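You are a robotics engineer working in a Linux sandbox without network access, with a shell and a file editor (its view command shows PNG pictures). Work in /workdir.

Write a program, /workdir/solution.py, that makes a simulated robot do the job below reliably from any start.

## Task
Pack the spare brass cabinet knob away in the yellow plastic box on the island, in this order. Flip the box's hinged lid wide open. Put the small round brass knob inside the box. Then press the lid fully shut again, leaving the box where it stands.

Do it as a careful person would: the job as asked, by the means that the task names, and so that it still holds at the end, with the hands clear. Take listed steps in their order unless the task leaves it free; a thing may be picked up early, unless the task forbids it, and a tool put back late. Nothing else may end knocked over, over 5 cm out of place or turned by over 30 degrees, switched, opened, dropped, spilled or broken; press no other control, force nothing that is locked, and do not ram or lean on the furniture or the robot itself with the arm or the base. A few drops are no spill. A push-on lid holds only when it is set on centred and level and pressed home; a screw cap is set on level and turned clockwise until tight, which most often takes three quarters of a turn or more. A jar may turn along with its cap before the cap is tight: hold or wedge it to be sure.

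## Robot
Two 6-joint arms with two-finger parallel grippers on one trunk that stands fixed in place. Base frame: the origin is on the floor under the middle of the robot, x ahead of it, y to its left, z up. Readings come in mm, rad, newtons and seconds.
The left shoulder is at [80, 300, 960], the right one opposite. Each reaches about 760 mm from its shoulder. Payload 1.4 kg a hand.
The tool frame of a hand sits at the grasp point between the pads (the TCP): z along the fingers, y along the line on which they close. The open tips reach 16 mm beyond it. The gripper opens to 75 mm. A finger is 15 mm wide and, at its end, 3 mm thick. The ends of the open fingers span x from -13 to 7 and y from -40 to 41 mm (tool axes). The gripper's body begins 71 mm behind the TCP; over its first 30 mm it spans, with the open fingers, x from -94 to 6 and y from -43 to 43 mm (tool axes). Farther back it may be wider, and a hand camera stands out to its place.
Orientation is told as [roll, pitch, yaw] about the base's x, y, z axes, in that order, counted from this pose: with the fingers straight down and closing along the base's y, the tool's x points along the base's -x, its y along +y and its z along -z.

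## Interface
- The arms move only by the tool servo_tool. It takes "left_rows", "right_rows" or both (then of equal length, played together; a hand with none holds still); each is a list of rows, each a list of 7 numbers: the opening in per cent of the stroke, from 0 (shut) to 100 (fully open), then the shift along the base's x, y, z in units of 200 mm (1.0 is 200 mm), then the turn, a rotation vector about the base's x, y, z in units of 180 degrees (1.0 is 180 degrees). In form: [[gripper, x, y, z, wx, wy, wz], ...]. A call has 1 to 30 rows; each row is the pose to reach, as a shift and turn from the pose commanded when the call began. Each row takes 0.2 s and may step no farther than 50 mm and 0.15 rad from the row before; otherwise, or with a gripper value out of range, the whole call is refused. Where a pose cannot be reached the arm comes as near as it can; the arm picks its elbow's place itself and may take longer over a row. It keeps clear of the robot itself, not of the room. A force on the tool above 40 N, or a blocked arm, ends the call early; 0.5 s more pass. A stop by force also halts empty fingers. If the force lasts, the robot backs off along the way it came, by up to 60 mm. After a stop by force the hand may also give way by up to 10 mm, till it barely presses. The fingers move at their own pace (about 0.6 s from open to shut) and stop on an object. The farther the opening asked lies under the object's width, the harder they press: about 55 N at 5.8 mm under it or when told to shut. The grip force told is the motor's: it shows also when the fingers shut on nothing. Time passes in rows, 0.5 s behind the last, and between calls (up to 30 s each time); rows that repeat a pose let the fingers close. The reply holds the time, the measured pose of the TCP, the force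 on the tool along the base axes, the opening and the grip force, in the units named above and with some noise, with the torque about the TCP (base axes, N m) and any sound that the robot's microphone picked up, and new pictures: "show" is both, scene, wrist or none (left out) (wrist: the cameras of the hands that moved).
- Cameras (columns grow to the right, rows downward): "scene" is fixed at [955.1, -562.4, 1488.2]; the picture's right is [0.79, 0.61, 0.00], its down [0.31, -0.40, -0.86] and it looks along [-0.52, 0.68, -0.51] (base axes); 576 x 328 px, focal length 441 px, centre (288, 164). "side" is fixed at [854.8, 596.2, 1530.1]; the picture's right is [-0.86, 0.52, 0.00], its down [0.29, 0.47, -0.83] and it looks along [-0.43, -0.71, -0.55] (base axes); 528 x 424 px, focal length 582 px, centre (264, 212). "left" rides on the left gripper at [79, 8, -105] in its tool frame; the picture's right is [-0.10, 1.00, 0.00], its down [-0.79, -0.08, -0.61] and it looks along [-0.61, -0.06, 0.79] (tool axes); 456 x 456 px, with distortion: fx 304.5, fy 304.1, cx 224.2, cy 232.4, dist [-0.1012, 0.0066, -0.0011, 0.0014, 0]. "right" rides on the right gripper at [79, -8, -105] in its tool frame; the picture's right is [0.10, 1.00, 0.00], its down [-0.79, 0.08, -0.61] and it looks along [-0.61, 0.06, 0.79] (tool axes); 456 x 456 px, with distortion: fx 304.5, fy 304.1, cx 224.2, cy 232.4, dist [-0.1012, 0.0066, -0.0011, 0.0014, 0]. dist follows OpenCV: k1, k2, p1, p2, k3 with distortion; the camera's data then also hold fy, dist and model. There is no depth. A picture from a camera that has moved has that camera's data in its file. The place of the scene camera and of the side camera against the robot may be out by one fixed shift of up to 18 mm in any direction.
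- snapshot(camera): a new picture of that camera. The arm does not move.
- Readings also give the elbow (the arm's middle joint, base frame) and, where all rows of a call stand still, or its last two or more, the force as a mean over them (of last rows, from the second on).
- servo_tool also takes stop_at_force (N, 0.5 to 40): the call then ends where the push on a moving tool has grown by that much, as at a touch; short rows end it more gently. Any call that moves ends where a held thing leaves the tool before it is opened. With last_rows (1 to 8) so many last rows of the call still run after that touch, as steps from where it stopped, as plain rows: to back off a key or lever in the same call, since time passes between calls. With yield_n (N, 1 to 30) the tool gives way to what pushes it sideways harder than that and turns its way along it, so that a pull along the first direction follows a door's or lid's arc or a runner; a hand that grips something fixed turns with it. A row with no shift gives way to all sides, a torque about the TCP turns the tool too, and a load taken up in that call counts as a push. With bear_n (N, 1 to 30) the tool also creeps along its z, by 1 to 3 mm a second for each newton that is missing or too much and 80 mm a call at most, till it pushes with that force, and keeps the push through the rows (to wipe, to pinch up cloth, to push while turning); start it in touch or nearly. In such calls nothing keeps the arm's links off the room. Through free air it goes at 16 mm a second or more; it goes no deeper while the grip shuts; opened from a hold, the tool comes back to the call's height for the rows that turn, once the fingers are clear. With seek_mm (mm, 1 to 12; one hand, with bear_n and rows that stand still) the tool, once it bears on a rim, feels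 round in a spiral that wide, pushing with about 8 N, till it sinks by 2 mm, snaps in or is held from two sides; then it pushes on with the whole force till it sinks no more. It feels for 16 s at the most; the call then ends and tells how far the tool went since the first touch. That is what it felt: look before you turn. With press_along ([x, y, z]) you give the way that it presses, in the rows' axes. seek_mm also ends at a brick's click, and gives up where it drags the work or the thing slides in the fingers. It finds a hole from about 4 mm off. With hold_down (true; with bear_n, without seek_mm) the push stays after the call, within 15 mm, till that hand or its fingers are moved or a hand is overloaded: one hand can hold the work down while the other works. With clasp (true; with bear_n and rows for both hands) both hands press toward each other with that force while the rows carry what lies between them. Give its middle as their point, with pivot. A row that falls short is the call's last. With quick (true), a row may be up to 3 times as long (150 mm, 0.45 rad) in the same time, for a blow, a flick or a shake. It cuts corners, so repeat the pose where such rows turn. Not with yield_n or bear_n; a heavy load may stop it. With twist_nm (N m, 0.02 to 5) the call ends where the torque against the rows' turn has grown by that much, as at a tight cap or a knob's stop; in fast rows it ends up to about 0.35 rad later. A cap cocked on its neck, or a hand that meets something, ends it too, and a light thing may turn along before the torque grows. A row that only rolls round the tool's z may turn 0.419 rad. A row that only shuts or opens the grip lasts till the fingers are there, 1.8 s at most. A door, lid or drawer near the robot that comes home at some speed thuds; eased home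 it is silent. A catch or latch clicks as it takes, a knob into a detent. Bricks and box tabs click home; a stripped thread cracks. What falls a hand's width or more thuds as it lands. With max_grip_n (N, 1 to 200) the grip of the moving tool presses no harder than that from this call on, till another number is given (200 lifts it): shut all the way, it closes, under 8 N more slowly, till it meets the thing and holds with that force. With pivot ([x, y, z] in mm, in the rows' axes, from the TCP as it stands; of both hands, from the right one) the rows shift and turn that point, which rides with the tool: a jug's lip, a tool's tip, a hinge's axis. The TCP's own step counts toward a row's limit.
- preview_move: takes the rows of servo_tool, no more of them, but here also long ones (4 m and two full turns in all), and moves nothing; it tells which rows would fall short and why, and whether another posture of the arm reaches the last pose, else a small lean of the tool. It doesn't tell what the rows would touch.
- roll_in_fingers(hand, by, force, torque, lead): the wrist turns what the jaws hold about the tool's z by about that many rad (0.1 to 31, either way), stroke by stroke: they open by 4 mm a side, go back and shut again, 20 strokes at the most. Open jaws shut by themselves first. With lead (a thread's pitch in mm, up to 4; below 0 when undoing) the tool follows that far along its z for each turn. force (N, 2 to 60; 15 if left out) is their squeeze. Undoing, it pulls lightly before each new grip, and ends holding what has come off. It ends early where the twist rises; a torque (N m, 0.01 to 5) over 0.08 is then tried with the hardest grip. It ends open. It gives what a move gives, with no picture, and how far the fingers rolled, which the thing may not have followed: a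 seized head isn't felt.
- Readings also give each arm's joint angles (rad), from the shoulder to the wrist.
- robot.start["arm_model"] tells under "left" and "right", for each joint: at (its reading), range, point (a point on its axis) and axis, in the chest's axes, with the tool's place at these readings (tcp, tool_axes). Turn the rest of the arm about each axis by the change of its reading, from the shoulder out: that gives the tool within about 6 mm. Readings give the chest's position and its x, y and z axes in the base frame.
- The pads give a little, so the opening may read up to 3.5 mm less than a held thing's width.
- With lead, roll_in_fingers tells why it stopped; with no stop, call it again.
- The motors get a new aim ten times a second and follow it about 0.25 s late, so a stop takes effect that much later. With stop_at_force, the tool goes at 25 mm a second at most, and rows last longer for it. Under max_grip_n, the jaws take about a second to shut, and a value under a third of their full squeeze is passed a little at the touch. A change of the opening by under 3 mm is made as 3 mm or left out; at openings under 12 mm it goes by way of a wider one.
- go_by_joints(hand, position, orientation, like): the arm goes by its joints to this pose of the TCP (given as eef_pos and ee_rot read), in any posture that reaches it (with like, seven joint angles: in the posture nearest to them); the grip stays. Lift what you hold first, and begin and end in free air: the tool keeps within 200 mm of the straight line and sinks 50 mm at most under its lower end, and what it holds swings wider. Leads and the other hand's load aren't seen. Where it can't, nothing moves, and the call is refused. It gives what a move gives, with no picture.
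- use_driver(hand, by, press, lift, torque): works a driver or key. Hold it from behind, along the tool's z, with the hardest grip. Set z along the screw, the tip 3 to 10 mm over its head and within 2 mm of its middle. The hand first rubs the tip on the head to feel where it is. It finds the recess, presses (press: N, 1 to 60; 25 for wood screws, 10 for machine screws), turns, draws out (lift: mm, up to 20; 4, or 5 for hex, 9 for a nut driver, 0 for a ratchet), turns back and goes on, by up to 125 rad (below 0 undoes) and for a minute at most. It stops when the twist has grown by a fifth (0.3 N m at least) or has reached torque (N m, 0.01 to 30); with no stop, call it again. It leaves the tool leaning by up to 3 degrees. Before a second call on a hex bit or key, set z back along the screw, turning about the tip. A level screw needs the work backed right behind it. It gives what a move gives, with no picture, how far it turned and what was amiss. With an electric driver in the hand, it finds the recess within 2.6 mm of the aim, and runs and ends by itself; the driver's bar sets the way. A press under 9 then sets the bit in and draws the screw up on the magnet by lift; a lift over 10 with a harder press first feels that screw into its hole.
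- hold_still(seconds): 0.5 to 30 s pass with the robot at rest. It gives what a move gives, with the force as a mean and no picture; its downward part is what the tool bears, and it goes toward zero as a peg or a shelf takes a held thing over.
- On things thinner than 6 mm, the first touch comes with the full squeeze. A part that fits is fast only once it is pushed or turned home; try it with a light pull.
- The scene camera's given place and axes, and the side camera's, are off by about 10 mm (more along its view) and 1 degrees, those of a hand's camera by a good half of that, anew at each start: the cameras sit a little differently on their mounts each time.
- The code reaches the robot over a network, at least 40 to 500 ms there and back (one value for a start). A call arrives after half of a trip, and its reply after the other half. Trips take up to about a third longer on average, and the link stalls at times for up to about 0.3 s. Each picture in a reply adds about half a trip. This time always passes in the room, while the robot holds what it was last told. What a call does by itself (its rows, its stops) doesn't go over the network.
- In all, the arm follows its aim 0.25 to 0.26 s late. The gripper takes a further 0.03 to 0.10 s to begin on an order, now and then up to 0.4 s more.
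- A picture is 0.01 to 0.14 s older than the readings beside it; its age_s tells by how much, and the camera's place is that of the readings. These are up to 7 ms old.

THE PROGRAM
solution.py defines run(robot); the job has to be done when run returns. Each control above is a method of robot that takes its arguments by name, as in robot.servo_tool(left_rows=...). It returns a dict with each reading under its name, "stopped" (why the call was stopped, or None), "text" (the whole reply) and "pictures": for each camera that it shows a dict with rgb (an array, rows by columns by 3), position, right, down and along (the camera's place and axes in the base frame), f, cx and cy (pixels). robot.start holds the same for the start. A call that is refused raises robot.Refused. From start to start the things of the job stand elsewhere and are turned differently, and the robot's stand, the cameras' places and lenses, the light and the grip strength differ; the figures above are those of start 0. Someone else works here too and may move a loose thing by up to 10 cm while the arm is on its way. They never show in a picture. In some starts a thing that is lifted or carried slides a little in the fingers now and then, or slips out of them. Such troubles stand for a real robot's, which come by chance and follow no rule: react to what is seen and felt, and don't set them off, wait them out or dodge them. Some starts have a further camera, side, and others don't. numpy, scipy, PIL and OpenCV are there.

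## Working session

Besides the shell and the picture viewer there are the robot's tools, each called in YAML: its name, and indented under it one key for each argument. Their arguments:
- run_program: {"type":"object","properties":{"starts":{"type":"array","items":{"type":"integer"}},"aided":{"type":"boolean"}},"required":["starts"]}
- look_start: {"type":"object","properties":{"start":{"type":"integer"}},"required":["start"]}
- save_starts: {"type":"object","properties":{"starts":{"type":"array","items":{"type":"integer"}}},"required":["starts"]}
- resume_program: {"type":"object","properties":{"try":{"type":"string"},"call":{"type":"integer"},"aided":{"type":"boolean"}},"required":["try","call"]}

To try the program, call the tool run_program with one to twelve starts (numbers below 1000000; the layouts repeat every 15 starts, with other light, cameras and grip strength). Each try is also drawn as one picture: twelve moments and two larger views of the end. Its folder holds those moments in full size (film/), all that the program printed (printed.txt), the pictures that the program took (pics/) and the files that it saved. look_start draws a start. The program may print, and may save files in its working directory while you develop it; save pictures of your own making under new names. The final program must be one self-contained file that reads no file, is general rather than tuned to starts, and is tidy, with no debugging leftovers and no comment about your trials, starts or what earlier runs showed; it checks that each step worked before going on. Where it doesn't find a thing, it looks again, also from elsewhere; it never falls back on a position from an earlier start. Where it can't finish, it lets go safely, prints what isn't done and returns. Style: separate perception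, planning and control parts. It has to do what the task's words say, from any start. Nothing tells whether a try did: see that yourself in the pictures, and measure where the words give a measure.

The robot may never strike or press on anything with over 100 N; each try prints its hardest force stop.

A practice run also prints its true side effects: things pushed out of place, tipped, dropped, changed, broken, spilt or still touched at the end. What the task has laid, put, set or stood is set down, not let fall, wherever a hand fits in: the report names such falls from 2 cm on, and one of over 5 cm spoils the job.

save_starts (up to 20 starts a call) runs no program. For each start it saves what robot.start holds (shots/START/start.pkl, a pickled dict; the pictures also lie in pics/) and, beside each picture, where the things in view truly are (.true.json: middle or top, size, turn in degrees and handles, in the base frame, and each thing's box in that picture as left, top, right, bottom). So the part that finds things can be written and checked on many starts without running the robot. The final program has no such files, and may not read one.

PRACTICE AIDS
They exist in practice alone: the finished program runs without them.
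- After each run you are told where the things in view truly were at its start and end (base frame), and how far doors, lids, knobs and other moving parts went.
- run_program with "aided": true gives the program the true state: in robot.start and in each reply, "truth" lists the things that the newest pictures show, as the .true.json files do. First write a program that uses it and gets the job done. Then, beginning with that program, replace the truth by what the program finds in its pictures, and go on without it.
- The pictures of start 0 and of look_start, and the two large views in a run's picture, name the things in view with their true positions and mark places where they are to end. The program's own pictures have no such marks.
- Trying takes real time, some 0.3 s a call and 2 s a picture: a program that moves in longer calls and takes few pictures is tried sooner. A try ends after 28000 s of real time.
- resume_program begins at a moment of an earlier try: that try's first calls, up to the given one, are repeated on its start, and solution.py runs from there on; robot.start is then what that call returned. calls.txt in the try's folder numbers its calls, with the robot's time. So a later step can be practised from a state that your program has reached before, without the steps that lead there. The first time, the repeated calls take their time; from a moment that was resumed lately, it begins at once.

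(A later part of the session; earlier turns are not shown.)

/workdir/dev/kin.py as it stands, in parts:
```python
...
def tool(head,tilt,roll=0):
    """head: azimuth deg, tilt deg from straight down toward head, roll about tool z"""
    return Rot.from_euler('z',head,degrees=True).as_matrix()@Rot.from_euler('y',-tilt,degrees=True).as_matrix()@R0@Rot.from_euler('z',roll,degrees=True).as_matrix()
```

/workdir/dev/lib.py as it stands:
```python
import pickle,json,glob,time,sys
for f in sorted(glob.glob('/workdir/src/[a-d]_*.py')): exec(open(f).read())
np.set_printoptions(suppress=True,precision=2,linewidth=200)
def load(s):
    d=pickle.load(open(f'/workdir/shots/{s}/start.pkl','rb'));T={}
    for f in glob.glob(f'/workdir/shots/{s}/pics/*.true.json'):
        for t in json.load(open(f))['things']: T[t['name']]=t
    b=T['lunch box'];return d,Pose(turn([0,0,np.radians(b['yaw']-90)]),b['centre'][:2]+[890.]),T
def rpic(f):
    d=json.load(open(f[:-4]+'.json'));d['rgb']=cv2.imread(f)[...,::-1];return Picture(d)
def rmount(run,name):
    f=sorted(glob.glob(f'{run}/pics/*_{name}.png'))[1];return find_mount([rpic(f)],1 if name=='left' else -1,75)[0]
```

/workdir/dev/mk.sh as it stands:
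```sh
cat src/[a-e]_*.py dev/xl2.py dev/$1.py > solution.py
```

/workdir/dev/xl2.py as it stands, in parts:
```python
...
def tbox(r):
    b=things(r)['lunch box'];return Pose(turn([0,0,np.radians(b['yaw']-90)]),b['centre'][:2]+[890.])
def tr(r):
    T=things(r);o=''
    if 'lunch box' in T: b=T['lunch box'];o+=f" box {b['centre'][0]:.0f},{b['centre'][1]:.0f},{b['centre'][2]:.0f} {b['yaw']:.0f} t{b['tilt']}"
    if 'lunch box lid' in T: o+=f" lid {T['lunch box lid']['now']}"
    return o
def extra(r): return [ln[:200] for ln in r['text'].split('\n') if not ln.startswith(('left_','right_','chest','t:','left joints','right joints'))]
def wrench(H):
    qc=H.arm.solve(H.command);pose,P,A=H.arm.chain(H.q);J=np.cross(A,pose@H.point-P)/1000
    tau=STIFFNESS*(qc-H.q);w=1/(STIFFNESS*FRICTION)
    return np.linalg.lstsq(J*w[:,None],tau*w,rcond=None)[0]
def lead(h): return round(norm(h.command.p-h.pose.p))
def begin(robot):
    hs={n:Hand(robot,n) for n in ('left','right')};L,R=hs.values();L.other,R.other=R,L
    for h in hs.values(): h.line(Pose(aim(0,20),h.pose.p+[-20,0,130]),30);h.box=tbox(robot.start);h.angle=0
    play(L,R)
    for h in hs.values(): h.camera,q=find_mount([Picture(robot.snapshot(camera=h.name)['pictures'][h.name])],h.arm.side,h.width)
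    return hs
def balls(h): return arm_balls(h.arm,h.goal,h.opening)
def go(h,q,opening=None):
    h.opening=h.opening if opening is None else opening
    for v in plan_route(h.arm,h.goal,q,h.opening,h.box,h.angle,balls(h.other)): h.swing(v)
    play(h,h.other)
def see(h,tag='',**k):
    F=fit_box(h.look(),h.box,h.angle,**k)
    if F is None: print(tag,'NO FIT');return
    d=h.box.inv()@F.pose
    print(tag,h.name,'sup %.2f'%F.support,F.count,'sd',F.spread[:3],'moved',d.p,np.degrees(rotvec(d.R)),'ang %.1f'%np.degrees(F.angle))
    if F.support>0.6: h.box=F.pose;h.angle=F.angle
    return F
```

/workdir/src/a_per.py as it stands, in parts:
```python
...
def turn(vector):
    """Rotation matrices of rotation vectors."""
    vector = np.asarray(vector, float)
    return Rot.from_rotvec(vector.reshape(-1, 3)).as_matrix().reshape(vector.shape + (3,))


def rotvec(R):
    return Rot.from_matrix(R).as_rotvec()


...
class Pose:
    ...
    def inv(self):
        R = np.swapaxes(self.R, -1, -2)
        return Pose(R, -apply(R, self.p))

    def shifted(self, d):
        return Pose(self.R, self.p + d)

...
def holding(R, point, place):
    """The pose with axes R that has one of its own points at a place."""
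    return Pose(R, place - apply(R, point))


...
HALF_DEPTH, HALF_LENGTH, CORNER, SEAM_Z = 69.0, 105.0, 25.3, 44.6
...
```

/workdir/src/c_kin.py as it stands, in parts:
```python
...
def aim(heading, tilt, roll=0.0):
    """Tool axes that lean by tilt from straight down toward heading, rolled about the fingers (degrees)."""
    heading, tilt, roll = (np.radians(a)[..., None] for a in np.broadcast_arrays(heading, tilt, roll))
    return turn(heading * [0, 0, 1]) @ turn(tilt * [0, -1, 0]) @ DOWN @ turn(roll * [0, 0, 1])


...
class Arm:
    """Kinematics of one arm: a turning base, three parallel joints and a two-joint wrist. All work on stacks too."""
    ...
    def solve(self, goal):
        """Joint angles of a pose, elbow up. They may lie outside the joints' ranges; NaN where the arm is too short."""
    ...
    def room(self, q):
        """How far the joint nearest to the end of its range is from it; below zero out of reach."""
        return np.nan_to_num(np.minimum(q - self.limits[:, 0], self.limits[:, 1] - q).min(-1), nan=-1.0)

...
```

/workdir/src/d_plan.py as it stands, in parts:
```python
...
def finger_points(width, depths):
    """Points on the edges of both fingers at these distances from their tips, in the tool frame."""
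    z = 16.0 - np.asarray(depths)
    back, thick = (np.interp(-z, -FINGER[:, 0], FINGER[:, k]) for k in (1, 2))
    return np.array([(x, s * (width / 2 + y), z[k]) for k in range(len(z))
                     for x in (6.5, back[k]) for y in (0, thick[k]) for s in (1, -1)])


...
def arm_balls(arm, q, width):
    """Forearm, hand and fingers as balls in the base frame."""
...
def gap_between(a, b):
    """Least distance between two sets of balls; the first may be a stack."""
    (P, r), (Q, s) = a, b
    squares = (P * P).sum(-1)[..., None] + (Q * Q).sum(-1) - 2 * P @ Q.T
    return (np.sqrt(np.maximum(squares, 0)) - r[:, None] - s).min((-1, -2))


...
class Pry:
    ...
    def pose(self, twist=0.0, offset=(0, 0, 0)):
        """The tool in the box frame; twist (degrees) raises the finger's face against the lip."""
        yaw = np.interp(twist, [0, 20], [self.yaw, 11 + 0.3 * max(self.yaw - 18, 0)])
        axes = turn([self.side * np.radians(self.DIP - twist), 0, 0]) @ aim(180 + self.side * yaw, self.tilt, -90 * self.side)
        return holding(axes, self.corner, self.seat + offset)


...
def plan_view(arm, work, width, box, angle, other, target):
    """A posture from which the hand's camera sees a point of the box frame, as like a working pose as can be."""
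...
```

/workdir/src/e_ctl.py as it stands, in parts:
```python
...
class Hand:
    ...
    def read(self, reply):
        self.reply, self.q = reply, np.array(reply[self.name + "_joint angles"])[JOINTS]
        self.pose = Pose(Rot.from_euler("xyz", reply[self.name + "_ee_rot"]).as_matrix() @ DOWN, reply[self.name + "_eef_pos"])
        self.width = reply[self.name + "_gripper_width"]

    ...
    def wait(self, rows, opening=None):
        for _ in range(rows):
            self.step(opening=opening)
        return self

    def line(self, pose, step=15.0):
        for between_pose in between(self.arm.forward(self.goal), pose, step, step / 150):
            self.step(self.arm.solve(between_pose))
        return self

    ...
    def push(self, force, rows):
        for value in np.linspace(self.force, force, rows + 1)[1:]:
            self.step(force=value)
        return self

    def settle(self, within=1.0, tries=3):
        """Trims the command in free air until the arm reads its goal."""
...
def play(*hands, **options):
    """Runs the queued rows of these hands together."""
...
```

```bash
cd /workdir; wc -c dev/e?.py dev/e??.py | tr '\n' ' '; echo; ls runs | tr '\n' ' '; echo; grep -il "pinch\|finger_force" dev/*.py; for n in 3 4 5 6 7; do echo "--- e$n"; cut -c1-170 dev/e$n.py | head -30; done; cat shots/4/pics/000_scene.true.json | head -c 1800
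```

```text
  705 dev/e1.py   653 dev/e2.py   686 dev/e3.py   866 dev/e4.py   732 dev/e5.py   729 dev/e6.py  1480 dev/e7.py   680 dev/e8.py   839 dev/e9.py  2660 dev/e10.py  1696 dev/e11.py  1900 dev/e12.py  1341 dev/e13.py  1512 dev/e14.py  1041 dev/e15.py  1989 dev/e16.py  1421 dev/e17.py  1539 dev/e18.py  2188 dev/e19.py  1971 dev/e20.py  2047 dev/e21.py  1749 dev/e22.py  2513 dev/e23.py  2194 dev/e24.py  3096 dev/e25.py 38227 total 
002_start1 003_start13 004_start13 005_start13 006_start13 007_start13 008_start13 009_start13 010_start6 011_start13 012_start13 013_start6 014_start6 015_start6 016_start6 017_start6 018_start6 019_start6 020_start6 021_start6 022_start6 023_start6 024_start6 025_start6 026_start4 026_start8 027_start4 027_start5 027_start6 028_start10 028_start4 028_start8 
dev/e15.py
dev/explib.py
dev/xl.py
--- e3
def run(robot):
    log=[];L=Hand(robot,'left',log);Rr=Hand(robot,'right',log)
    c,n,u,Z=frame(robot.start)
    head=np.degrees(np.arctan2(-n[1],-n[0]))
    L.line(L.p+[-20,0,110],tool(0,15),step=30)
    R=tool(head,88,90);tip=np.array([0,-37.5,16])
    L.joint(c+n*110+Z*60-R@tip,R)
    settle(L,c+n*90+Z*35-R@tip,R)
    settle(L,c+n*66.5+Z*35-R@tip,R,show='wrist')
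    for z in range(50,110,4):
        p=c+n*(66.5-max(0,z-60)*0.1)+Z*z-R@tip+L.off
        L.play([((L.p+p)/2,R),(p,R),(p,R),(p,R)],show='wrist' if z%8==2 else 'none')
        pm,Rm=L.meas();t=pm+Rm@tip-c;print('     tip',round(t@n,1),round(t[2],1),L.r['left_wrist_torque'])
    pickle.dump(log,open('log.pkl','wb'))
--- e4
def run(robot):
    log=[];L=Hand(robot,'left',log);Rr=Hand(robot,'right',log)
    c,n,u,Z=frame(robot.start)
    Rr.line(Rr.p+[-20,0,110],tool(0,15),step=30,g=0)
    R=tool(0,20);p0=np.array([560,-300,905.])
    Rr.joint(p0+Z*30,R)
    for d in [[0,0,0],[0,0,-15],[0,0,-30],[0,0,-45],[0,0,-60],[0,15,-60],[0,30,-60],[0,45,-60],[0,60,-60],[0,80,-60],[0,100,-60],[0,120,-60],[0,140,-60],[0,100,-60],[0,60
        still(Rr,p0+d,R)
    Rr.joint(np.array([400,-300,1000.]),tool(0,15))
    # push the box at its left end with the side of the finger
    head=np.degrees(np.arctan2(-n[1],-n[0]))
    L.line(L.p+[-20,0,110],tool(0,15),step=30,g=0)
    R=tool(head-25,45);tip=np.array([0,0,16.])
    L.joint(c-u*160+Z*100-R@tip,R)
    for d in range(160,60,-6):
        still(L,c-u*d+Z*30-R@tip,R,step=6)
    pickle.dump(log,open('log.pkl','wb'))
--- e5
def run(robot):
    log=[];L=Hand(robot,'left',log);Rr=Hand(robot,'right',log)
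    c,n,u,Z=frame(robot.start)
    head=np.degrees(np.arctan2(-n[1],-n[0]))
    L.line(L.p+[-20,0,110],tool(0,15),step=30,g=17)
    R=tool(head,98,-90);tip=np.array([0,6.4,16]);up=np.array([0,-6.4,16])
    L.joint(c+n*110+Z*70-R@tip,R)
    settle(L,c+n*90+Z*26-R@tip,R,show='both')
    tipinfo(L,c,n,u,[tip,up])
    for d,z in [(75,26),(70,26),(66,26),(62,28),(60,34),(60,40)]:
        still(L,c+n*d+Z*z-R@tip+L.off,R,n=1,step=3,show='wrist');tipinfo(L,c,n,u,[tip,up])
    for g in [22,27,32,37,45]:
        L.g=g;still(L,L.p+Z*2,R,n=2,show='wrist');tipinfo(L,c,n,u,[np.array([0,s*g*.375,16]) for s in (1,-1)])
    pickle.dump(log,open('log.pkl','wb'))
--- e6
def run(robot):
    log=[];L=Hand(robot,'left',log);Rr=Hand(robot,'right',log)
    L.line(L.p+[-20,0,110],tool(0,15),step=30)
    Rr.line(Rr.p+[-20,0,110],tool(0,15),step=30)
    Rr.joint(np.array([440,-20,1100.]),tool(90,52))
    for roll,g in [(0,100),(90,100),(90,0),(-90,17),(0,0)]:
        R=tool(0,90,roll);p=np.array([540,200,1110.])+R@np.array([44,0,0])
        L.joint(p,R,g=g);log.append(robot.snapshot(camera='right'))
    for t,z in [(98,925),(90,925),(85,925),(80,925)]:
        p=np.array([515,118,z]);R=tool(-27,t,-90)
        print(robot.preview_move(left_rows=[[20,*((p-L.p)/200).tolist(),*(Rot.from_matrix(R@L.R.T).as_rotvec()/np.pi).tolist()]])['text'],L.arm.ik(p,R))
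    pickle.dump(log,open('log.pkl','wb'))
--- e7
def run(robot):
    log=[];L=Hand(robot,'left',log);Rr=Hand(robot,'right',log)
    c,n,u,Z=frame(robot.start)
    L.line(L.p+[-20,0,130],tool(0,20),step=30,g=0)
    Rr.line(Rr.p+[-20,0,130],tool(0,20),step=30,g=0)
    def view(H,cam,tgt):
        cam=c+n*cam[0]+u*cam[1]+Z*cam[2];tgt=c+n*tgt[0]+u*tgt[1]+Z*tgt[2]
        best=None;sg=1 if H.name=='left' else -1
        at=np.array([-0.61,-0.06*sg,0.79]);at=at+0.28*np.array([0.79,0,0.61]);at/=np.linalg.norm(at);ct=np.array([79,8*sg,-105.])
        a=(tgt-cam)/np.linalg.norm(tgt-cam);Ra=Rot.align_vectors([a],[at])[0].as_matrix()
        for t in np.arange(0,360,15):
            R=rodr(a,np.radians(t))@Ra;p=cam-R@ct
            P,r,K=hand_pts(0,sg);W=(P@R.T+p-c)@np.array([n,u,Z]).T
            if min((W[:,2]-r).min(),(rbox(W)-r).min())<25: continue
            q,e=H.arm.ik(p,R,margin=0.05)
            if e<1:
                m=np.abs(q-H.q()).sum()
                if best is None or m<best[0]: best=(m,p,R)
        if best is None: print('no view',cam);return
        H.joint(best[1],best[2],show='wrist')
    for cam in [(100,240,200),(60,280,130),(0,280,90),(120,260,80),(200,200,70),(220,150,130),(240,80,90),(230,20,140),(200,60,220),(130,120,260),(40,160,280)]: view(L,ca
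    L.joint(np.array([300,300,1030.]),tool(0,20))
    for cam in [(-100,240,200),(-60,280,110),(-150,240,70),(-220,150,100),(-250,60,80),(-240,0,160),(-170,80,240)]: view(Rr,cam,(-10,0,45))
    pickle.dump(log,open('log.pkl','wb'))
{"time_s": 0.0, "things": [{"name": "lunch box lid", "centre": [440.0, -27.0, 957.0], "handles": [[453.0, 41.0, 940.0]], "moves": "turns", "axis": [0.98, -0.18, 0.0], "pivot": [427.0, -100.0, 934.0], "now": -0.0, "shut_open": [0.0, 105.0], "box": [216, 221, 323, 280]}, {"name": "brass cabinet knob", "centre": [570.0, -206.0, 903.0], "size": [32.0, 32.0, 26.0], "yaw": 2.0, "tilt": 0, "foot_top_z": [890.0, 916.0], "box": [188, 219, 202, 234]}, {"name": "lunch box", "centre": [440.0, -30.0, 911.0], "size": [210.0, 138.0, 43.0], "yaw": 170.0, "tilt": 0, "foot_top_z": [890.0, 933.0], "box": [216, 269, 322, 294]}, {"name": "shelf edge with loose banding", "centre": [710.0, 350.0, 899.0], "size": [260.0, 100.0, 19.0], "yaw": 90.0, "tilt": 0, "foot_top_z": [890.0, 909.0]}, {"name": "undrilled drawer front", "centre": [740.0, -320.0, 899.0], "size": [330.0, 150.0, 19.0], "yaw": 88.0, "tilt": 0, "foot_top_z": [890.0, 909.0], "box": [77, 171, 152, 265]}]}
```

```bash
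cd /workdir; for n in 9 11 12 13 14 15 16 17; do echo "--- e$n"; cut -c1-150 dev/e$n.py | grep -v "pickle\|log=\[\]\|frame(robot\|^def run" ; done
```

```text
--- e9
    x=X(robot,'left');H=x.H;x.begin()
    best=[(H.arm.solve(x.at(pry_R(t,p,8,s),0,upper=[66,0,35]))[1],t,p,s) for t in (78,) for p in (-35,35) for s in (1,-1) if pry_R(t,p,8,s)[0,0]>0]
    _,t,p,s=min(best);R=pry_R(t,p,13,s)
    H.swing(H.arm.solve(x.at(R,13,upper=[120,0,110]))[0],opening=13);x.see('far')
    H.line(x.at(R,13,upper=[100,0,50]));x.see('near')
    for lean in (13,18,10):
        R=pry_R(t,p,lean,s)
        g=x.at(R,13,upper=[82,0,43]);H.line(g,step=6);H.settle(g);x.see('pre')
        g=x.at(R,13,upper=[67,0,43]);H.line(g,step=2);x.see('push')
        for w in (18,22,26,30,35):
            H.grip(w);x.see('spread',swing=0.03)
            T=things(H.reply)
            if T['lunch box lid']['now']>3: return
        H.grip(13);x.angle=0
        H.line(x.at(R,13,upper=[86,0,43]),step=5);x.see('back')
--- e11
    x=X(robot,'left');H=x.H;x.begin();y=X(robot,'right');B=y.H;y.begin()
    w=35;T,A,Bp,_=roll_pry(1,8,46,w,yb=5);T=T.shifted([0,0,-3])
    H.swing(H.arm.solve(x.box@T.shifted([60,0,70]))[0],opening=w);x.see('far')
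    H.line(x.box@T.shifted([35,0,25]));x.see('near')
    Tb,ptB=backstop(y,[-68.5,-30,42])
    B.swing(B.arm.solve(y.box@Tb.shifted([-50,0,60]))[0],opening=0);y.see('bfar')
    g=y.box@Tb.shifted([-12,0,0]);B.line(g);B.settle(g)
    g=x.box@T.shifted([12,0,0]);H.line(g,step=6);H.settle(g);keep=x.box;x.see('pre');x.box=keep
    B.line(y.box@Tb.shifted([-1,0,0]),step=2);H.line(x.box@T.shifted([1,0,0]),step=2)
    qa,qb=H.goal,B.goal;st=np.zeros(2)
    def show(tag):
        Tm=keep.inv()@H.pose;print(tag,'A',Tm@A,'B',Tm@Bp,'back',y.box.inv()@B.pose@ptB,'F',keep.R.T@H.reply['left_wrist_force'],'M',keep.R.T@H.reply[
    def load(N,F,**k):
        nonlocal st
        S=np.linspace(st,[N,F],int(np.abs(st-[N,F]).max()/0.7)+2)[1:];st=S[-1]
        together({H:([H.arm.forward(qa+push_lead(H,qa,keep.R@[-n,0,-f-0.05*n],A)+push_lead(H,qa,keep.R@[0,0,f],Bp)) for n,f in S],w),B:([B.arm.forward
    show('touch')
    for N in (8,16): load(N,0,show='wrist');show(f'N{N}')
    for F in (3,6,8,10,12,14,16,19,22,25):
        load(16 if F<13 else 20,F,show='wrist');show(f'F{F}')
        if things(H.reply)['lunch box lid']['now']>3.5: break
    load(0,st[1],show='wrist');show('unloaded')
    B.line(y.box@Tb.shifted([-50,0,30]),show='wrist');print(tr(B.reply))
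    H.goal=H.q;H.line(H.pose.shifted(keep.R@[40,0,10]),step=4,show='wrist');show('away')
--- e12
    x=X(robot,'left');H=x.H;x.begin();y=X(robot,'right');B=y.H;y.begin()
    w=35;T,A,Bp,_=roll_pry(1,8,46,w,yb=-5);T=T.shifted([0,0,-3])
    H.swing(H.arm.solve(x.box@T.shifted([60,0,70]))[0],opening=w);x.see('far')
    H.line(x.box@T.shifted([35,0,25]));x.see('near')
    P,r=hand_shape(1,w);Tb,ptB=topstop(y,[-45,-25,75],np.array([14,0,-20]),(T@P,r))
    B.swing(B.arm.solve(y.box@Tb.shifted([-20,0,70]))[0],opening=0);y.see('bfar')
    g=y.box@Tb.shifted([0,0,12]);B.line(g);B.settle(g)
    g=x.box@T.shifted([12,0,0]);H.line(g,step=6);H.settle(g);keep=x.box
    B.line(y.box@Tb,step=3);H.line(x.box@T.shifted([1,0,0]),step=2)
    qa,qb=H.goal,B.goal;st=np.zeros(4)
    def show(tag):
        Tm=keep.inv()@H.pose;print(tag,'A',Tm@A,'B',Tm@Bp,'back',y.box.inv()@B.pose@ptB,'F',keep.R.T@H.reply['left_wrist_force'],'M',10*keep.R.T@H.rep
        if np.linalg.norm((Tm@A-T@A)[:2])>20: load(0,st[1],0,0);raise SystemExit
    def load(*new,**k):
        nonlocal st
        S=np.linspace(st,new,int(np.abs(st-new).max()/1.0)+2)[1:];st=S[-1]
        together({H:([H.arm.forward(qa+push_lead(H,qa,keep.R@[-n,0,-f],A)+push_lead(H,qa,keep.R@[0,0,f+u],Bp)) for n,p,f,u in S],w),B:([B.arm.forward(
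    show('touch');load(0,20,0,0);show('P')
    for N in (4,8,11,14): load(N,20,0,0);show(f'N{N}')
    for F,U in ((3,0),(4,2),(4,5),(6,6),(8,6),(10,6),(12,6),(14,6),(17,6)):
        load(14,20,F,U,show='wrist');show(f'F{F} U{U}')
        if things(H.reply)['lunch box lid']['now']>3.5: break
    load(0,10,st[2],2,show='wrist');show('unloaded');load(0,0,st[2],0)
    B.line(y.box@Tb.shifted([-20,0,50]),show='wrist');print(tr(B.reply))
    H.goal=H.q;H.line(H.pose.shifted(keep.R@[40,0,10]),step=4,show='wrist');print(tr(H.reply))
--- e13
    y=X(robot,'right');B=y.H;y.begin();B.grip(0)
    def test(p,R,P,tag,dist=25,dirn=np.array([0,1.,0]),tips_=None):
        pts,r=hand_shape(-1,B.opening);k=np.where(pts[:,2]==16)[0];W=pts@R.T;k=k[W[k,2].argmin()];pt=pts[k];T=Pose(R,np.array(p)-W[k])
        B.swing(B.arm.solve(T.shifted([0,0,45]))[0]);B.line(T.shifted([0,0,-5]),step=8);q=B.goal
        o=[]
        for F in [(0,P)]+[(f,P) for f in P*np.array([.2,.35,.5,.7,.9,1.1,1.3])]:
            g=B.arm.forward(q+push_lead(B,q,dirn*F[0]+[0,0,-F[1]],pt));ps=between(B.command,g,12,0.05)+[g]*2;B.send(ps,[B.opening]*len(ps))
            f=np.array(B.reply['right_wrist_force']);x=(B.pose@pt)@dirn
            if F[0]==0: x0=x;b0=tbox(B.reply).p;continue
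            o.append(f'{x-x0:.0f}/{(tbox(B.reply).p-b0)@dirn:.0f}:{-f@dirn/f[2]:.2f}')
            if x-x0>dist: break
        print(tag,round(f[2],1),*o)
        g=B.pose;ps=between(B.command,g,15,0.06);B.send(ps,[B.opening]*len(ps));B.goal=B.q;B.line(B.pose.shifted([0,0,50]))
    V=[(25,0),(45,0),(45,8),(45,20),(45,180),(25,90),(45,90)]
    for t,ro in V:
        R=aim(0,t,ro if ro<180 else 0) if ro<180 else aim(100,t,0)
        test([470,-330,890],R,10,f'table {t} {ro}')
    for t,ro in [(30,0),(45,0),(45,10),(45,90)]:
        b=tbox(B.reply);test(b.p+[0,-12,75],aim(38,t,ro),10,f'lid {t} {ro}',dist=14)
--- e14
    x=X(robot,'left');H=x.H;x.begin();y=X(robot,'right');B=y.H;y.begin();B.grip(0);H.grip(0)
    c=tbox(robot.start).p
    H.swing(H.arm.solve(Pose(aim(-50,45),c+[-60,130,130]))[0]);x.see('far')
    B.swing(B.arm.solve(Pose(aim(50,45),c+[-100,-130,130]))[0]);y.see('far')
    R=x.box.R.T@aim(-50,55);pt=lowtip(R,0,1);T=x.box@Pose(R,np.array([20,-55,75])-R@pt)
    H.line(T.shifted([0,0,40]));H.line(T.shifted([0,0,-3]),step=6);q=H.goal;glide(H,H.arm.forward(q+push_lead(H,q,np.array([0,0,-25]),pt)));print('pin
    def test(R,P,tag):
        R=y.box.R.T@R;pt=lowtip(R,0,-1);T=y.box@Pose(R,np.array([-25,45,75])-R@pt);dirn=y.box.R[:,0]
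        B.swing(B.arm.solve(T.shifted([0,0,35]))[0]);B.line(T.shifted([0,0,-3]),step=6);q=B.goal
        o=[]
        for f in P*np.array([0,.2,.35,.5,.65,.8,.95,1.1,1.3,1.5]):
            glide(B,B.arm.forward(q+push_lead(B,q,dirn*f+[0,0,-P],pt)),show='wrist' if f==0 else 'none')
            F=y.box.R.T@wrench(B,pt);p=y.box.inv()@B.pose@pt
            if f==0: p0=p;b0=tbox(B.reply).p
            o.append(f'{p[0]-p0[0]:.0f}/{(tbox(B.reply).p-b0)@dirn:.0f}:{-F[0]/F[2]:.2f}')
            if p[0]-p0[0]>22: break
        print(tag,p0,p,F,*o,*extra(B.reply))
        glide(B,B.pose,0,show='wrist');B.goal=B.q;B.line(B.pose.shifted([0,0,35]))
    for t,ro in [(30,0),(45,0),(45,10),(45,-25),(35,90),(50,90)]: test(aim(50,t,ro),8,f'lid {t} {ro}')
    glide(H,H.pose,0);H.goal=H.q;H.line(H.pose.shifted([0,0,35]))
--- e15
    x=X(robot,'left');H=x.H;x.begin()
    d=unit(np.array([1.,1,0]));w=52;zc=28
    R=aim(225,38);c=np.array([HALF_DEPTH,HALF_LENGTH,0])-np.array([1,1,0])*0.136*(43.5-zc)-d*w/2+[0,0,zc]
    T=Pose(R,c-R@[6.5,0,16])
    H.swing(H.arm.solve(x.box@T.shifted(60*d+[0,0,70]))[0]);x.see('far')
    H.line(x.box@T.shifted(30*d+[0,0,20]));x.see('near')
    g=x.box@T;H.line(g,step=6);H.settle(g);keep=x.box
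    print('at',(keep.inv()@H.pose)@[6.5,0,16],c,tr(H.reply))
    H.send([H.command]*3,[60]*3,show='wrist')
    for o in (56,53,50,47,44,40,35,30):
        H.send([H.command]*3,[o]*3,show='wrist');print(o,H.width,H.reply['left_finger_force'],(keep.inv()@H.pose)@[6.5,0,16],tr(H.reply),*extra(H.repl
        if H.reply['left_finger_force']>35: break
    H.read(robot.hold_still(seconds=5));print(H.width,H.reply['left_finger_force'],tr(H.reply))
    H.line(g.shifted([0,0,25]),step=4,show='both');print(H.width,H.reply['left_finger_force'],H.reply['left_wrist_force'],tr(H.reply))
    H.line(g,step=4,show='both');H.grip(75)
--- e16
def press(H,q,F,pt,n=2,**k):
    q0=H.arm.solve(H.command,H.q,0)[0];q1=q+push_lead(H,q,np.array(F,float),pt);m=int(np.abs(q1-q0).max()/0.04)+1
    ps=[H.arm.forward(q0+(q1-q0)*min(1,(i+1)/m)) for i in range(m+n)]
    if not H.send(ps,[H.opening]*len(ps),**k): print('STOP',H.name,H.reply['stopped'],q1-q)
    x=X(robot,'left');H=x.H;x.begin();y=X(robot,'right');B=y.H;y.begin();B.grip(0);H.grip(0)
    c=tbox(robot.start).p
    H.swing(H.arm.solve(Pose(aim(-50,45),c+[-60,130,130]))[0]);x.see('far')
    B.swing(B.arm.solve(Pose(aim(50,45),c+[-100,-130,130]))[0]);y.see('far')
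    R=y.box.R.T@aim(55,42);pb=lowtip(R,0,-1);T=y.box@Pose(R,np.array([-38,0,75])-R@pb)
    B.line(T.shifted([0,0,40]));B.line(T.shifted([0,0,-2]),step=6);qb=B.goal;press(B,qb,[0,0,-20],pb);print('pin',wrench(B,pb),B.reply['right_wrist_fo
    def test(R,P,tag,w=0,pt=None):
        R=x.box.R.T@R;pt=lowtip(R,w,1) if pt is None else np.array(pt);T=x.box@Pose(R,np.array([48 if w else 42,0,75])-R@pt);dirn=-x.box.R[:,0]
        H.swing(H.arm.solve(T.shifted(-60*dirn+[0,0,50]))[0],opening=w);H.line(T.shifted([0,0,20]));H.line(T.shifted([0,0,-3]),step=6);q=H.goal
        o=[]
        for f in P*np.array([0,.2,.35,.5,.65,.8,.95,1.1,1.3,1.5]):
            press(H,q,dirn*f+[0,0,-P],pt,show='wrist' if f==0 else 'none')
            F=x.box.R.T@wrench(H,pt);G=x.box.R.T@H.reply['left_wrist_force'];p=x.box.inv()@H.pose@pt
            if f==0: p0=p;b0=tbox(H.reply).p
            o.append(f'{p0[0]-p[0]:.0f}/{(tbox(H.reply).p-b0)@dirn:.0f}:{F[0]/F[2]:.2f}({G[0]/G[2]:.2f})')
            if p0[0]-p[0]>14: break
        print(tag,p0,p,F,G,*o,*extra(H.reply))
        glide(H,H.pose,0,show='wrist');H.goal=H.q;H.line(H.pose.shifted([0,0,30]));H.line(H.pose.shifted(-60*dirn+[0,0,20]))
    test(aim(-65,45,0),8,'x edge')
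    test(aim(-65,45,20),8,'x edge outer corner')
    test(aim(-65,50,80),8,'outer')
    press(B,qb,[0,0,0],pb);B.line(B.pose.shifted([0,0,35]))
--- e17
    x=X(robot,'left');H=x.H;x.begin();H.grip(0)
    for tilt,hold,dF in ((45,0,2),(45,2,2),(45,0,6),(20,0,3)):
        R=aim(0,tilt);pt=lowtip(R,0,1);T=Pose(R,np.array([540,320,890])-R@pt)
        H.swing(H.arm.solve(T.shifted([0,0,40]))[0]);H.line(T.shifted([0,0,-3]),step=6);q=H.goal;F=0
        while F<37:
            ps=[H.arm.forward(q+push_lead(H,q,np.array([0,0,-f]),pt)) for f in np.linspace(F,F+6,6//dF+1)[1:]];F+=6;ps+=ps[-1:]*hold
            ok=H.send(ps,[0]*len(ps));print(tilt,hold,dF,F,'lead',round(np.linalg.norm(ps[-1].p-H.pose.p)),'%.2f'%np.linalg.norm(rotvec(ps[-1].R@H.pos
            if not ok: break
        glide(H,T,0);H.goal=q;H.line(T.shifted([0,0,40]))
    R=aim(0,45);pt=lowtip(R,0,1);T=Pose(R,np.array([540,320,890])-R@pt)
    H.swing(H.arm.solve(T.shifted([0,0,40]))[0]);H.line(T.shifted([0,0,-3]),step=6)
    for k in range(3):
        r=robot.servo_tool(left_rows=[[0,0,0,0,0,0,0]]*15,bear_n=25,press_along=[0,0,-1],hold_down=True);H.read(r);print(r['t'],r['left_wrist_force'],
        r=robot.hold_still(seconds=1);H.read(r);print(r['t'],r['left_wrist_force'],H.pose@pt,r['stopped'],extra(r))
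    print(r['text'])
    r=robot.servo_tool(left_rows=[[0,0,0,0.1*k,0,0,0] for k in range(1,8)]);H.read(r);print(r['left_wrist_force'],H.pose@pt,r['stopped'],extra(r))
```

```bash
cd /workdir; cat > dev/s7.py <<'E'
exec(open('/workdir/dev/lib.py').read())
for s in range(15):
    d,box,T=load(s);o=[]
    for n in ('left','right'):
        arm=Arm(d,n)
        for roll,ts,pt in ((0,np.arange(40,81,2),[-6.5,0,16]),(180,np.arange(-4,71,2),[6.5,0,16])):
            P=box@holding(aim(180,ts,roll),np.array(pt,float),np.array([70,0,44.]))
            r=arm.room(arm.solve(P));ok=ts[r>0.06]
            if len(ok): o.append(f'{n[0]}{roll}: {ok.min()}..{ok.max()} best {ts[r.argmax()]} {r.max():.2f}')
    print(s,box.p[:2],round(np.degrees(rotvec(box.R)[2])%360),' | '.join(o))
print(arm.points,arm.limits,arm.tool.p)
E
python3 dev/s7.py
```

```text
0 [601.  80.] 127 l0: 40..80 best 46 1.03
1 [489. 128.] 202 l0: 40..80 best 44 0.85 | l180: 32..52 best 44 0.08 | r0: 40..80 best 48 1.13
2 [510.  90.] 92 l0: 40..80 best 64 0.40 | l180: 4..70 best 62 0.44
3 [493. 145.] 83 l180: 2..28 best 14 0.08
4 [440. -30.] 80 l0: 40..80 best 56 0.55 | l180: 2..70 best 60 0.46
5 [536.   8.] 238 r0: 40..80 best 46 1.11
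6 [515.  65.] 107 l0: 40..80 best 46 0.82
7 [622.  88.] 141 l0: 40..80 best 48 1.21
8 [454.  -8.] 291 
9 [531.  29.] 217 l180: 38..70 best 56 0.13 | r0: 40..80 best 46 1.28
10 [520.  82.] 205 l0: 40..80 best 48 0.73 | l180: 10..68 best 46 0.17 | r0: 40..80 best 48 1.27
11 [516. -68.] 75 
12 [519. -75.] 279 
13 [591.  82.] 153 l0: 40..80 best 46 1.28
14 [499. 220.] 239 l0: 40..64 best 40 0.24 | l180: -4..68 best 36 0.28 | r0: 40..80 best 56 1.35
[[  59.9  -300.    919.1 ]
 [  79.9  -299.9   960.  ]
 [ 116.6  -299.8  1221.4 ]
 [ 349.4  -299.   1124.3 ]
 [ 348.56 -299.04 1050.3 ]
 [ 348.2  -298.7  1015.  ]] [[-2.58  3.02]
 [-1.54  2.06]
 [ 0.03  3.05]
 [-1.54  1.54]
 [ 0.03  3.11]
 [-2.06  2.06]] [ 302.9 -298.1  884.4]
```

```bash
cd /workdir; cat > dev/s7.py <<'E'
exec(open('/workdir/dev/lib.py').read())
for s in (2,3,4,8,11,12):
    d,box,T=load(s)
    for n in ('left','right'):
        arm=Arm(d,n)
        for roll,ts,pt in ((0,np.arange(40,81,2),[-6.5,0,16]),(180,np.arange(-4,71,2),[6.5,0,16])):
            o=[]
            for tw in (0,5,10,15,20):
                best=(-1,)
                for sg in (1,-1):
                    P=box@holding(turn([sg*np.radians(tw),0,0])@aim(180,ts,roll),np.array(pt,float),np.array([70,0,44.]))
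                    q=arm.solve(P);r=arm.room(q)
                    if r.max()>best[0]: best=(r.max(),ts[r.argmax()],sg,np.degrees(q[r.argmax(),3:]).round())
                if best[0]>-0.1: o.append(f'tw{tw*best[2]}: t{best[1]} {best[0]:.2f} {best[3]}')
            if o: print(s,n,roll,' | '.join(o))
E
python3 dev/s7.py
```

```text
2 left 0 tw0: t64 0.40 [ 65.  26. -88.] | tw-5: t56 0.53 [ 58.  34. -84.] | tw-10: t48 0.64 [ 51.  43. -81.] | tw-15: t40 0.69 [ 45.  53. -78.] | tw-20: t40 0.69 [ 37.  54. -79.]
2 left 180 tw0: t62 0.44 [63. 28. 82.] | tw-5: t56 0.56 [56. 34. 84.] | tw-10: t54 0.57 [49. 36. 85.] | tw-15: t54 0.57 [42. 35. 85.] | tw-20: t54 0.57 [35. 35. 85.]
3 left 0 tw0: t40 -0.01 [ 89.  50. -99.] | tw-5: t40 0.15 [  79.   50. -100.] | tw-10: t40 0.30 [  71.   49. -100.] | tw-15: t40 0.31 [  62.   48. -100.] | tw-20: t40 0.30 [  54.   48. -101.]
3 left 180 tw0: t14 0.08 [84. 76. 82.] | tw-5: t10 0.24 [74. 79. 83.] | tw-10: t8 0.39 [65. 81. 84.] | tw-15: t8 0.54 [57. 80. 84.] | tw-20: t18 0.67 [49. 69. 79.]
4 left 0 tw0: t56 0.55 [ 57.  35. -76.] | tw-5: t52 0.65 [ 51.  40. -75.] | tw-10: t48 0.75 [ 45.  45. -75.] | tw-15: t40 0.79 [ 41.  55. -73.] | tw-20: t40 0.78 [ 33.  56. -73.]
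4 left 180 tw0: t60 0.46 [52. 30. 92.] | tw5: t60 0.46 [58. 30. 92.] | tw-10: t60 0.46 [38. 30. 92.] | tw-15: t60 0.46 [31. 30. 92.] | tw-20: t60 0.46 [24. 30. 92.]
8 right 0 tw0: t40 -0.05 [ 91.  50. -94.] | tw5: t40 0.15 [ 79.  50. -94.] | tw10: t40 0.32 [ 69.  49. -95.] | tw15: t40 0.41 [ 60.  49. -95.] | tw20: t40 0.41 [ 52.  49. -95.]
8 right 180 tw0: t28 0.02 [87. 62. 81.] | tw5: t22 0.20 [77. 68. 83.] | tw10: t20 0.36 [67. 69. 83.] | tw15: t18 0.52 [58. 71. 84.] | tw20: t28 0.66 [50. 59. 80.]
11 left 0 tw-10: t66 0.37 [ 67.  24. -86.] | tw-15: t56 0.55 [ 56.  35. -83.] | tw-20: t42 0.67 [ 49.  51. -80.]
11 left 180 tw-10: t56 0.34 [69. 34. 88.] | tw-15: t56 0.52 [58. 34. 88.] | tw-20: t56 0.53 [49. 34. 88.]
12 right 0 tw5: t40 0.13 [ 81.  50. -91.] | tw10: t40 0.32 [ 70.  50. -91.] | tw15: t40 0.47 [ 60.  50. -91.] | tw20: t40 0.47 [ 51.  50. -91.]
12 right 180 tw0: t36 -0.04 [91. 54. 80.] | tw5: t30 0.16 [79. 60. 82.] | tw10: t26 0.34 [69. 63. 84.] | tw15: t22 0.50 [59. 67. 85.] | tw20: t34 0.64 [51. 54. 81.]
```

```bash
cd /workdir; cat > dev/e26.py <<'E'
def pinch_pose(tilt,roll,twist=0):
    return holding(turn([np.radians(twist),0,0])@aim(180,tilt,roll),np.array([-6.5 if roll==0 else 6.5,0,16]),np.array([70.,0,43]))
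def hook_pose(phi,alpha,roll,width,along=0):
    s=np.sign(phi);n=np.array([np.cos(np.radians(phi)),np.sin(np.radians(phi)),0]);t=np.cross([0,0,1],n)
    seat=np.array([HALF_DEPTH-CORNER,s*(HALF_LENGTH-CORNER),SEAM_Z])+n*(CORNER-0.6)+t*along
    R=aim(180+phi,alpha,roll);P=finger_points(width,[0])
    if width: P=P[(P@R.T)@n>0]
    d=(P@R.T)@n;pt=P[d<d.min()+0.1].mean(0)
    return holding(R,pt,seat),pt,n
def run(robot):
    hs=begin(robot);b0=tbox(robot.start);H,B=hs['left'],hs['right']
    if np.degrees(rotvec(b0.R)[2])%360>180: H,B=B,H
    pin=pinch_pose(48,0);sd=H.arm.side
    go(H,plan_view(H.arm,H.box@pin,75,H.box,0,balls(B),[40,0,45]),75);see(H,'view')
    go(H,H.arm.solve(H.box@pin.shifted([22,0,15])));see(H,'near',tilt=0.02,yaw=0.04)
    H.line(H.box@pin.shifted([9,0,2]),4);play(H,B);H.settle(0.7);H.line(H.box@pin,2);play(H,B,show='wrist')
    print('pre',(H.box.inv()@H.pose).p-pin.p,tr(H.reply))
    H.wait(7,0);play(H,B,max_grip_n=40,show='wrist');print('pinch',H.width,H.reply[H.name+'_finger_force'],(H.box.inv()@H.pose).p-pin.p,tr(H.reply),*extra(H.reply))
    first=True
    for alpha,w,phi,N in ((30,0,70,5),(22,0,70,5),(40,0,70,5),(32,75,70,5),(30,0,45,5),(30,0,90,5),(30,0,70,3)):
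        c=[]
        for roll in (90,-90):
            T,pt,n=hook_pose(sd*phi,alpha,roll,w);q=B.arm.solve(B.box@T)
            c.append((B.arm.room(q),gap_between(arm_balls(B.arm,np.nan_to_num(q),w),balls(H)),T,pt,n))
        room,gap,T,pt,n=max(c,key=lambda c:min(c[0],0.1)*300+c[1]);print('HOOK',alpha,w,phi,N,'room %.2f gap %.0f'%(room,gap),pt)
        if room<0.03: continue
        seat=T@pt;B.point=pt;H.point=pin.inv()@seat
        if first: go(B,plan_view(B.arm,B.box@T,30,B.box,0,balls(H),seat*[.5,.6,1]),30);see(B,'bview');first=False
        go(B,B.arm.solve(B.box@T.shifted(22*n+[0,0,22])),w);see(B,'bnear',tilt=0.02,yaw=0.04)
        B.line(B.box@T.shifted(7*n+[0,0,3.5]),4);play(B,H);B.settle(0.7);B.line(B.box@T.shifted([0,0,2.5]),2);play(B,H)
        def rel(): d=B.box.inv()@B.pose@pt-seat;return np.array([d@n,d@np.cross([0,0,1],n),d[2]])
        def load(N,D,F,rows=4,**k):
            B.push(B.box.R@(-N*n+[0,0,-D]),rows);H.push(H.box.R@(N*n+[0,0,F]),rows);play(B,H,**k);f=B.box.R.T@wrench(B)
            print(f'  N{N} D{D} F{F}',rel(),'f',np.array([f@n,f[2]]),'H',(H.box.inv()@H.pose).p-pin.p,lead(B),lead(H),tr(H.reply),*extra(H.reply));return rel()
        print('  touch',rel());load(3,1,0);load(3,3,0,show='wrist');p0=load(N,5,0)
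        for D in (8,12,16,20):
            p=load(N,D,0)
            if p[2]<-12: break
        B.push(np.zeros(3),6);H.push(np.zeros(3),6);play(B,H);B.line(B.box@T.shifted(8*n),4).line(B.box@T.shifted(22*n+[0,0,22]));play(B,H)
E
sh dev/mk.sh e26
```

```text
(no output)
```

run_program:
  starts: [6,10]
  aided: true

```text
start 6: the program crashed; ended at 45 s after 29 calls; force stops 1, the hardest at 40 N; side effects: none; picture: runs/029_start6/film.png
truly, at the start (base frame, mm): lunch box lid middle [514.0, 68.0, 957.0], turned to -0.0 degrees (shut 0.0, open 105.0); brass cabinet knob middle [486.0, -128.0, 903.0], turned 54.0 degrees; lunch box middle [515.0, 65.0, 911.0], turned -163.0 degrees; shelf edge with loose banding middle [710.0, 300.0, 899.0], turned 90.0 degrees; undrilled drawer front middle [740.0, -370.0, 899.0], turned 88.0 degrees
truly, at the end (base frame, mm): lunch box lid middle [524.0, 63.0, 957.0], turned to -0.0 degrees (shut 0.0, open 105.0); brass cabinet knob middle [486.0, -128.0, 903.0], turned 54.0 degrees; lunch box middle [525.0, 61.0, 912.0], turned -163.0 degrees; shelf edge with loose banding middle [710.0, 300.0, 899.0], turned 90.0 degrees; patched filler panel middle [740.0, -20.0, 899.0], turned 92.0 degrees; cabinet bar pull middle [880.0, 0.0, 896.0], turned 90.0 degrees
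truly, parts that move: lunch box lid turns from 0 (shut) to 105 (open) degrees: -0 at the start, -0 to -0 on the way, -0 at the end
view left sup 0.98 252 sd [0.3 0.1 0.1] moved [-7.   0.6  7.7] [-0.5  2.4 -1. ] ang 0.0
near left sup 0.95 175 sd [0.2 0.1 0.3] moved [ 6.  -1.8 -0.5] [-0.3  0.3  0.5] ang 0.0
pre [-1.  -2.5  1.5]  box 516,64,912 -163 t0 lid -0.0
pinch 0.0 5.9 [-2.1 -3.8  0.9]  box 519,63,912 -164 t0 lid -0.0
HOOK 30 0 70 5 room 0.27 gap 36 [ 0. -3. 16.]
bview right sup 0.65 130 sd [0.4 0.5 0.5] moved [ 4.2 -5.7 -2.4] [-1.7 -0.7 -3.1] ang 0.0
bnear right sup 0.88 161 sd [0.2 0.3 0.2] moved [0.4 4.7 1.3] [ 0.8 -2.4  0.1] ang 0.0
  touch [-0.4  1.4  4.4]
  N3 D1 F0 [-9.6 -0.2  0.8] f [-1.3 -0.8] H [ 0.1 11.9 -3.9] 6 5  box 521,62,912 -164 t0 lid -0.0
  N3 D3 F0 [-9.6  1.  -0.5] f [-0.9 -2.6] H [ 0.1 11.9 -4.1] 10 5  box 522,62,912 -164 t0 lid -0.0
  N5 D5 F0 [-13.    1.8  -0.5] f [-2.1 -3.8] H [ 0.8 24.4 -7.4] 16 5  box 525,61,912 -163 t0 lid -0.0
  N5 D8 F0 [-12.7   1.5  -1.7] f [-2.1 -6.7] H [ 0.8 24.4 -7.4] 29 5  box 525,61,912 -163 t0 lid -0.0
  N5 D12 F0 [-12.1   0.8  -3. ] f [ -2.4 -10.7] H [ 0.9 24.4 -7.5] 47 5  box 525,61,912 -163 t0 lid -0.0
  N5 D16 F0 [-11.7   0.5  -4.2] f [ -1.9 -14.3] H [ 0.9 24.6 -7.6] 66 4  box 525,61,912 -163 t0 lid -0.0
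Traceback (most recent call last):
  File "solution.py", line 771, in run
    p=load(N,D,0)
  File "solution.py", line 767, in load
    B.push(B.box.R@(-N*n+[0,0,-D]),rows);H.push(H.box.R@(N*n+[0,0,F]),rows);play(B,H,**k);f=B.box.R.T@wrench(B)
                                                                            ~~~~^^^^^^^^^
  File "solution.py", line 696, in play
    raise Stopped(reply["stopped"])
<run_path>.Stopped: stopped in row 4 (right hand): the force on the tool passed its limit at 40 N (the readings are from after the stop); the commanded pose is now the measured one

start 10: the program ran to its end; ended at 188 s after 122 calls; force stops 0; side effects: lunch box lid is still touched; picture: runs/029_start10/film.png
truly, at the start (base frame, mm): lunch box lid middle [518.0, 81.0, 957.0], turned to -0.0 degrees (shut 0.0, open 105.0); brass cabinet knob middle [486.0, -77.0, 903.0], turned -112.0 degrees; lunch box middle [520.0, 82.0, 911.0], turned -65.0 degrees; shelf edge with loose banding middle [710.0, 350.0, 899.0], turned 90.0 degrees; undrilled drawer front middle [740.0, -320.0, 899.0], turned 88.0 degrees
truly, at the end (base frame, mm): lunch box lid middle [518.0, 87.0, 957.0], turned to -0.0 degrees (shut 0.0, open 105.0); brass cabinet knob middle [486.0, -77.0, 903.0], turned -112.0 degrees; lunch box middle [520.0, 88.0, 912.0], turned -65.0 degrees; patched filler panel middle [740.0, 30.0, 899.0], turned 92.0 degrees; shelf edge with loose banding middle [710.0, 350.0, 899.0], turned 90.0 degrees; cabinet bar pull middle [880.0, 50.0, 896.0], turned 90.0 degrees
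truly, parts that move: lunch box lid turns from 0 (shut) to 105 (open) degrees: -0 at the start, -0 to -0 on the way, -0 at the end
84,912 -65 t0 lid -0.0
HOOK 30 0 45 5 room 0.53 gap 41 [ 0. -3. 16.]
bnear left sup 0.82 154 sd [0.6 0.2 0.5] moved [-2.9 -0.4  4.1] [ 0.8 -0.2  0.6] ang 0.0
  touch [-1.9  1.8  3.1]
  N3 D1 F0 [-9.2  0.6  6.8] f [-2.3 -1. ] H [-0.  -4.1  0.8] 10 19  box 522,84,912 -65 t0 lid -0.0
  N3 D3 F0 [-7.9  0.1  3. ] f [-1.5 -1.5] H [-0.  -4.1  0.8] 3 19  box 522,84,912 -65 t0 lid -0.0
  N5 D5 F0 [-7.6 -1.8  1.3] f [-3.8 -3.8] H [ 0.4 -4.6  0.9] 7 32  box 522,85,912 -65 t0 lid -0.0
  N5 D8 F0 [-6.8 -2.9 -1.5] f [-3.3 -5.8] H [ 0.5 -5.   0.9] 17 32  box 521,85,912 -65 t0 lid -0.0
  N5 D12 F0 [-6.2 -2.6 -2.4] f [-2.8 -9. ] H [ 0.5 -5.   0.9] 42 32  box 521,85,912 -65 t0 lid -0.0
  N5 D16 F0 [-5.4 -3.  -3.5] f [ -2.9 -13.2] H [ 0.5 -5.1  0.8] 66 32  box 521,85,912 -65 t0 lid -0.0
  N5 D20 F0 [-3.5 -2.5 -5.4] f [ -2.7 -16.7] H [ 0.5 -5.1  0.8] 88 32  box 521,85,912 -65 t0 lid -0.0
HOOK 30 0 90 5 room 0.68 gap 73 [ 0. -3. 16.]
bnear left sup 0.68 134 sd [0.4 0.5 0.3] moved [ 1.3 -2.  -5.4] [-0.9 -0.2 -0.3] ang 0.0
  touch [ 0.5 -1.2  2.1]
  N3 D1 F0 [-3.9 -3.7  3.5] f [-3.  -1.5] H [-0.5 -4.8  1.1] 9 16  box 522,85,912 -65 t0 lid -0.0
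  N3 D3 F0 [-3.3 -3.5 -0.1] f [-2.6 -2.4] H [-0.6 -5.   0.9] 7 15  box 521,86,912 -65 t0 lid -0.0
  N5 D5 F0 [-3.6 -3.5 -0.2] f [-4.5 -4.3] H [-0.4 -5.8  1.2] 12 29  box 521,86,912 -65 t0 lid -0.0
  N5 D8 F0 [-3.3 -3.6 -0.9] f [-4.4 -7. ] H [-0.5 -5.7  1.2] 18 29  box 521,86,912 -65 t0 lid -0.0
  N5 D12 F0 [-2.6 -3.8 -2.1] f [ -4.5 -11. ] H [-0.5 -5.7  1.2] 32 29  box 521,86,912 -65 t0 lid -0.0
  N5 D16 F0 [ 11.1   1.3 -42.5] f [-1.  -4.1] H [  0.8 -14.1   1.8] 7 21  box 515,96,912 -64 t0 lid -0.0
HOOK 30 0 70 3 room 0.88 gap 69 [ 0. -3. 16.]
bnear left sup 0.69 117 sd [0.5 0.5 0.4] moved [ 0.  -2.8  1.9] [0.3 0.1 0.6] ang 0.0
  touch [-1.  -1.3  3.2]
  N3 D1 F0 [-3.8 -3.   3.6] f [-3.7 -2.3] H [-0.4 -7.3  0.9] 12 15  box 520,89,912 -65 t0 lid -0.0
  N3 D3 F0 [-3.5 -4.   0.1] f [-2.9 -2.9] H [-0.4 -7.3  0.9] 6 15  box 520,89,912 -65 t0 lid -0.0
  N3 D5 F0 [-3.4 -4.1 -0.9] f [-2.9 -4.6] H [-0.5 -7.3  0.9] 10 15  box 520,89,912 -65 t0 lid -0.0
  N3 D8 F0 [-2.7 -4.2 -1.9] f [-2.6 -6.8] H [-0.5 -7.3  0.9] 23 15  box 520,89,912 -65 t0 lid -0.0
  N3 D12 F0 [-2.5 -4.2 -2.4] f [ -2.5 -10.7] H [-0.5 -7.3  0.9] 43 15  box 520,89,912 -65 t0 lid -0.0
  N3 D16 F0 [-1.7 -4.3 -3.3] f [ -2.4 -14.6] H [-0.5 -7.3  0.9] 62 15  box 520,89,912 -65 t0 lid -0.0
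  N3 D20 F0 [-0.7 -3.6 -4.7] f [ -2.5 -18.4] H [-0.5 -7.3  0.9] 80 15  box 520,88,912 -65 t0 lid -0.0
```

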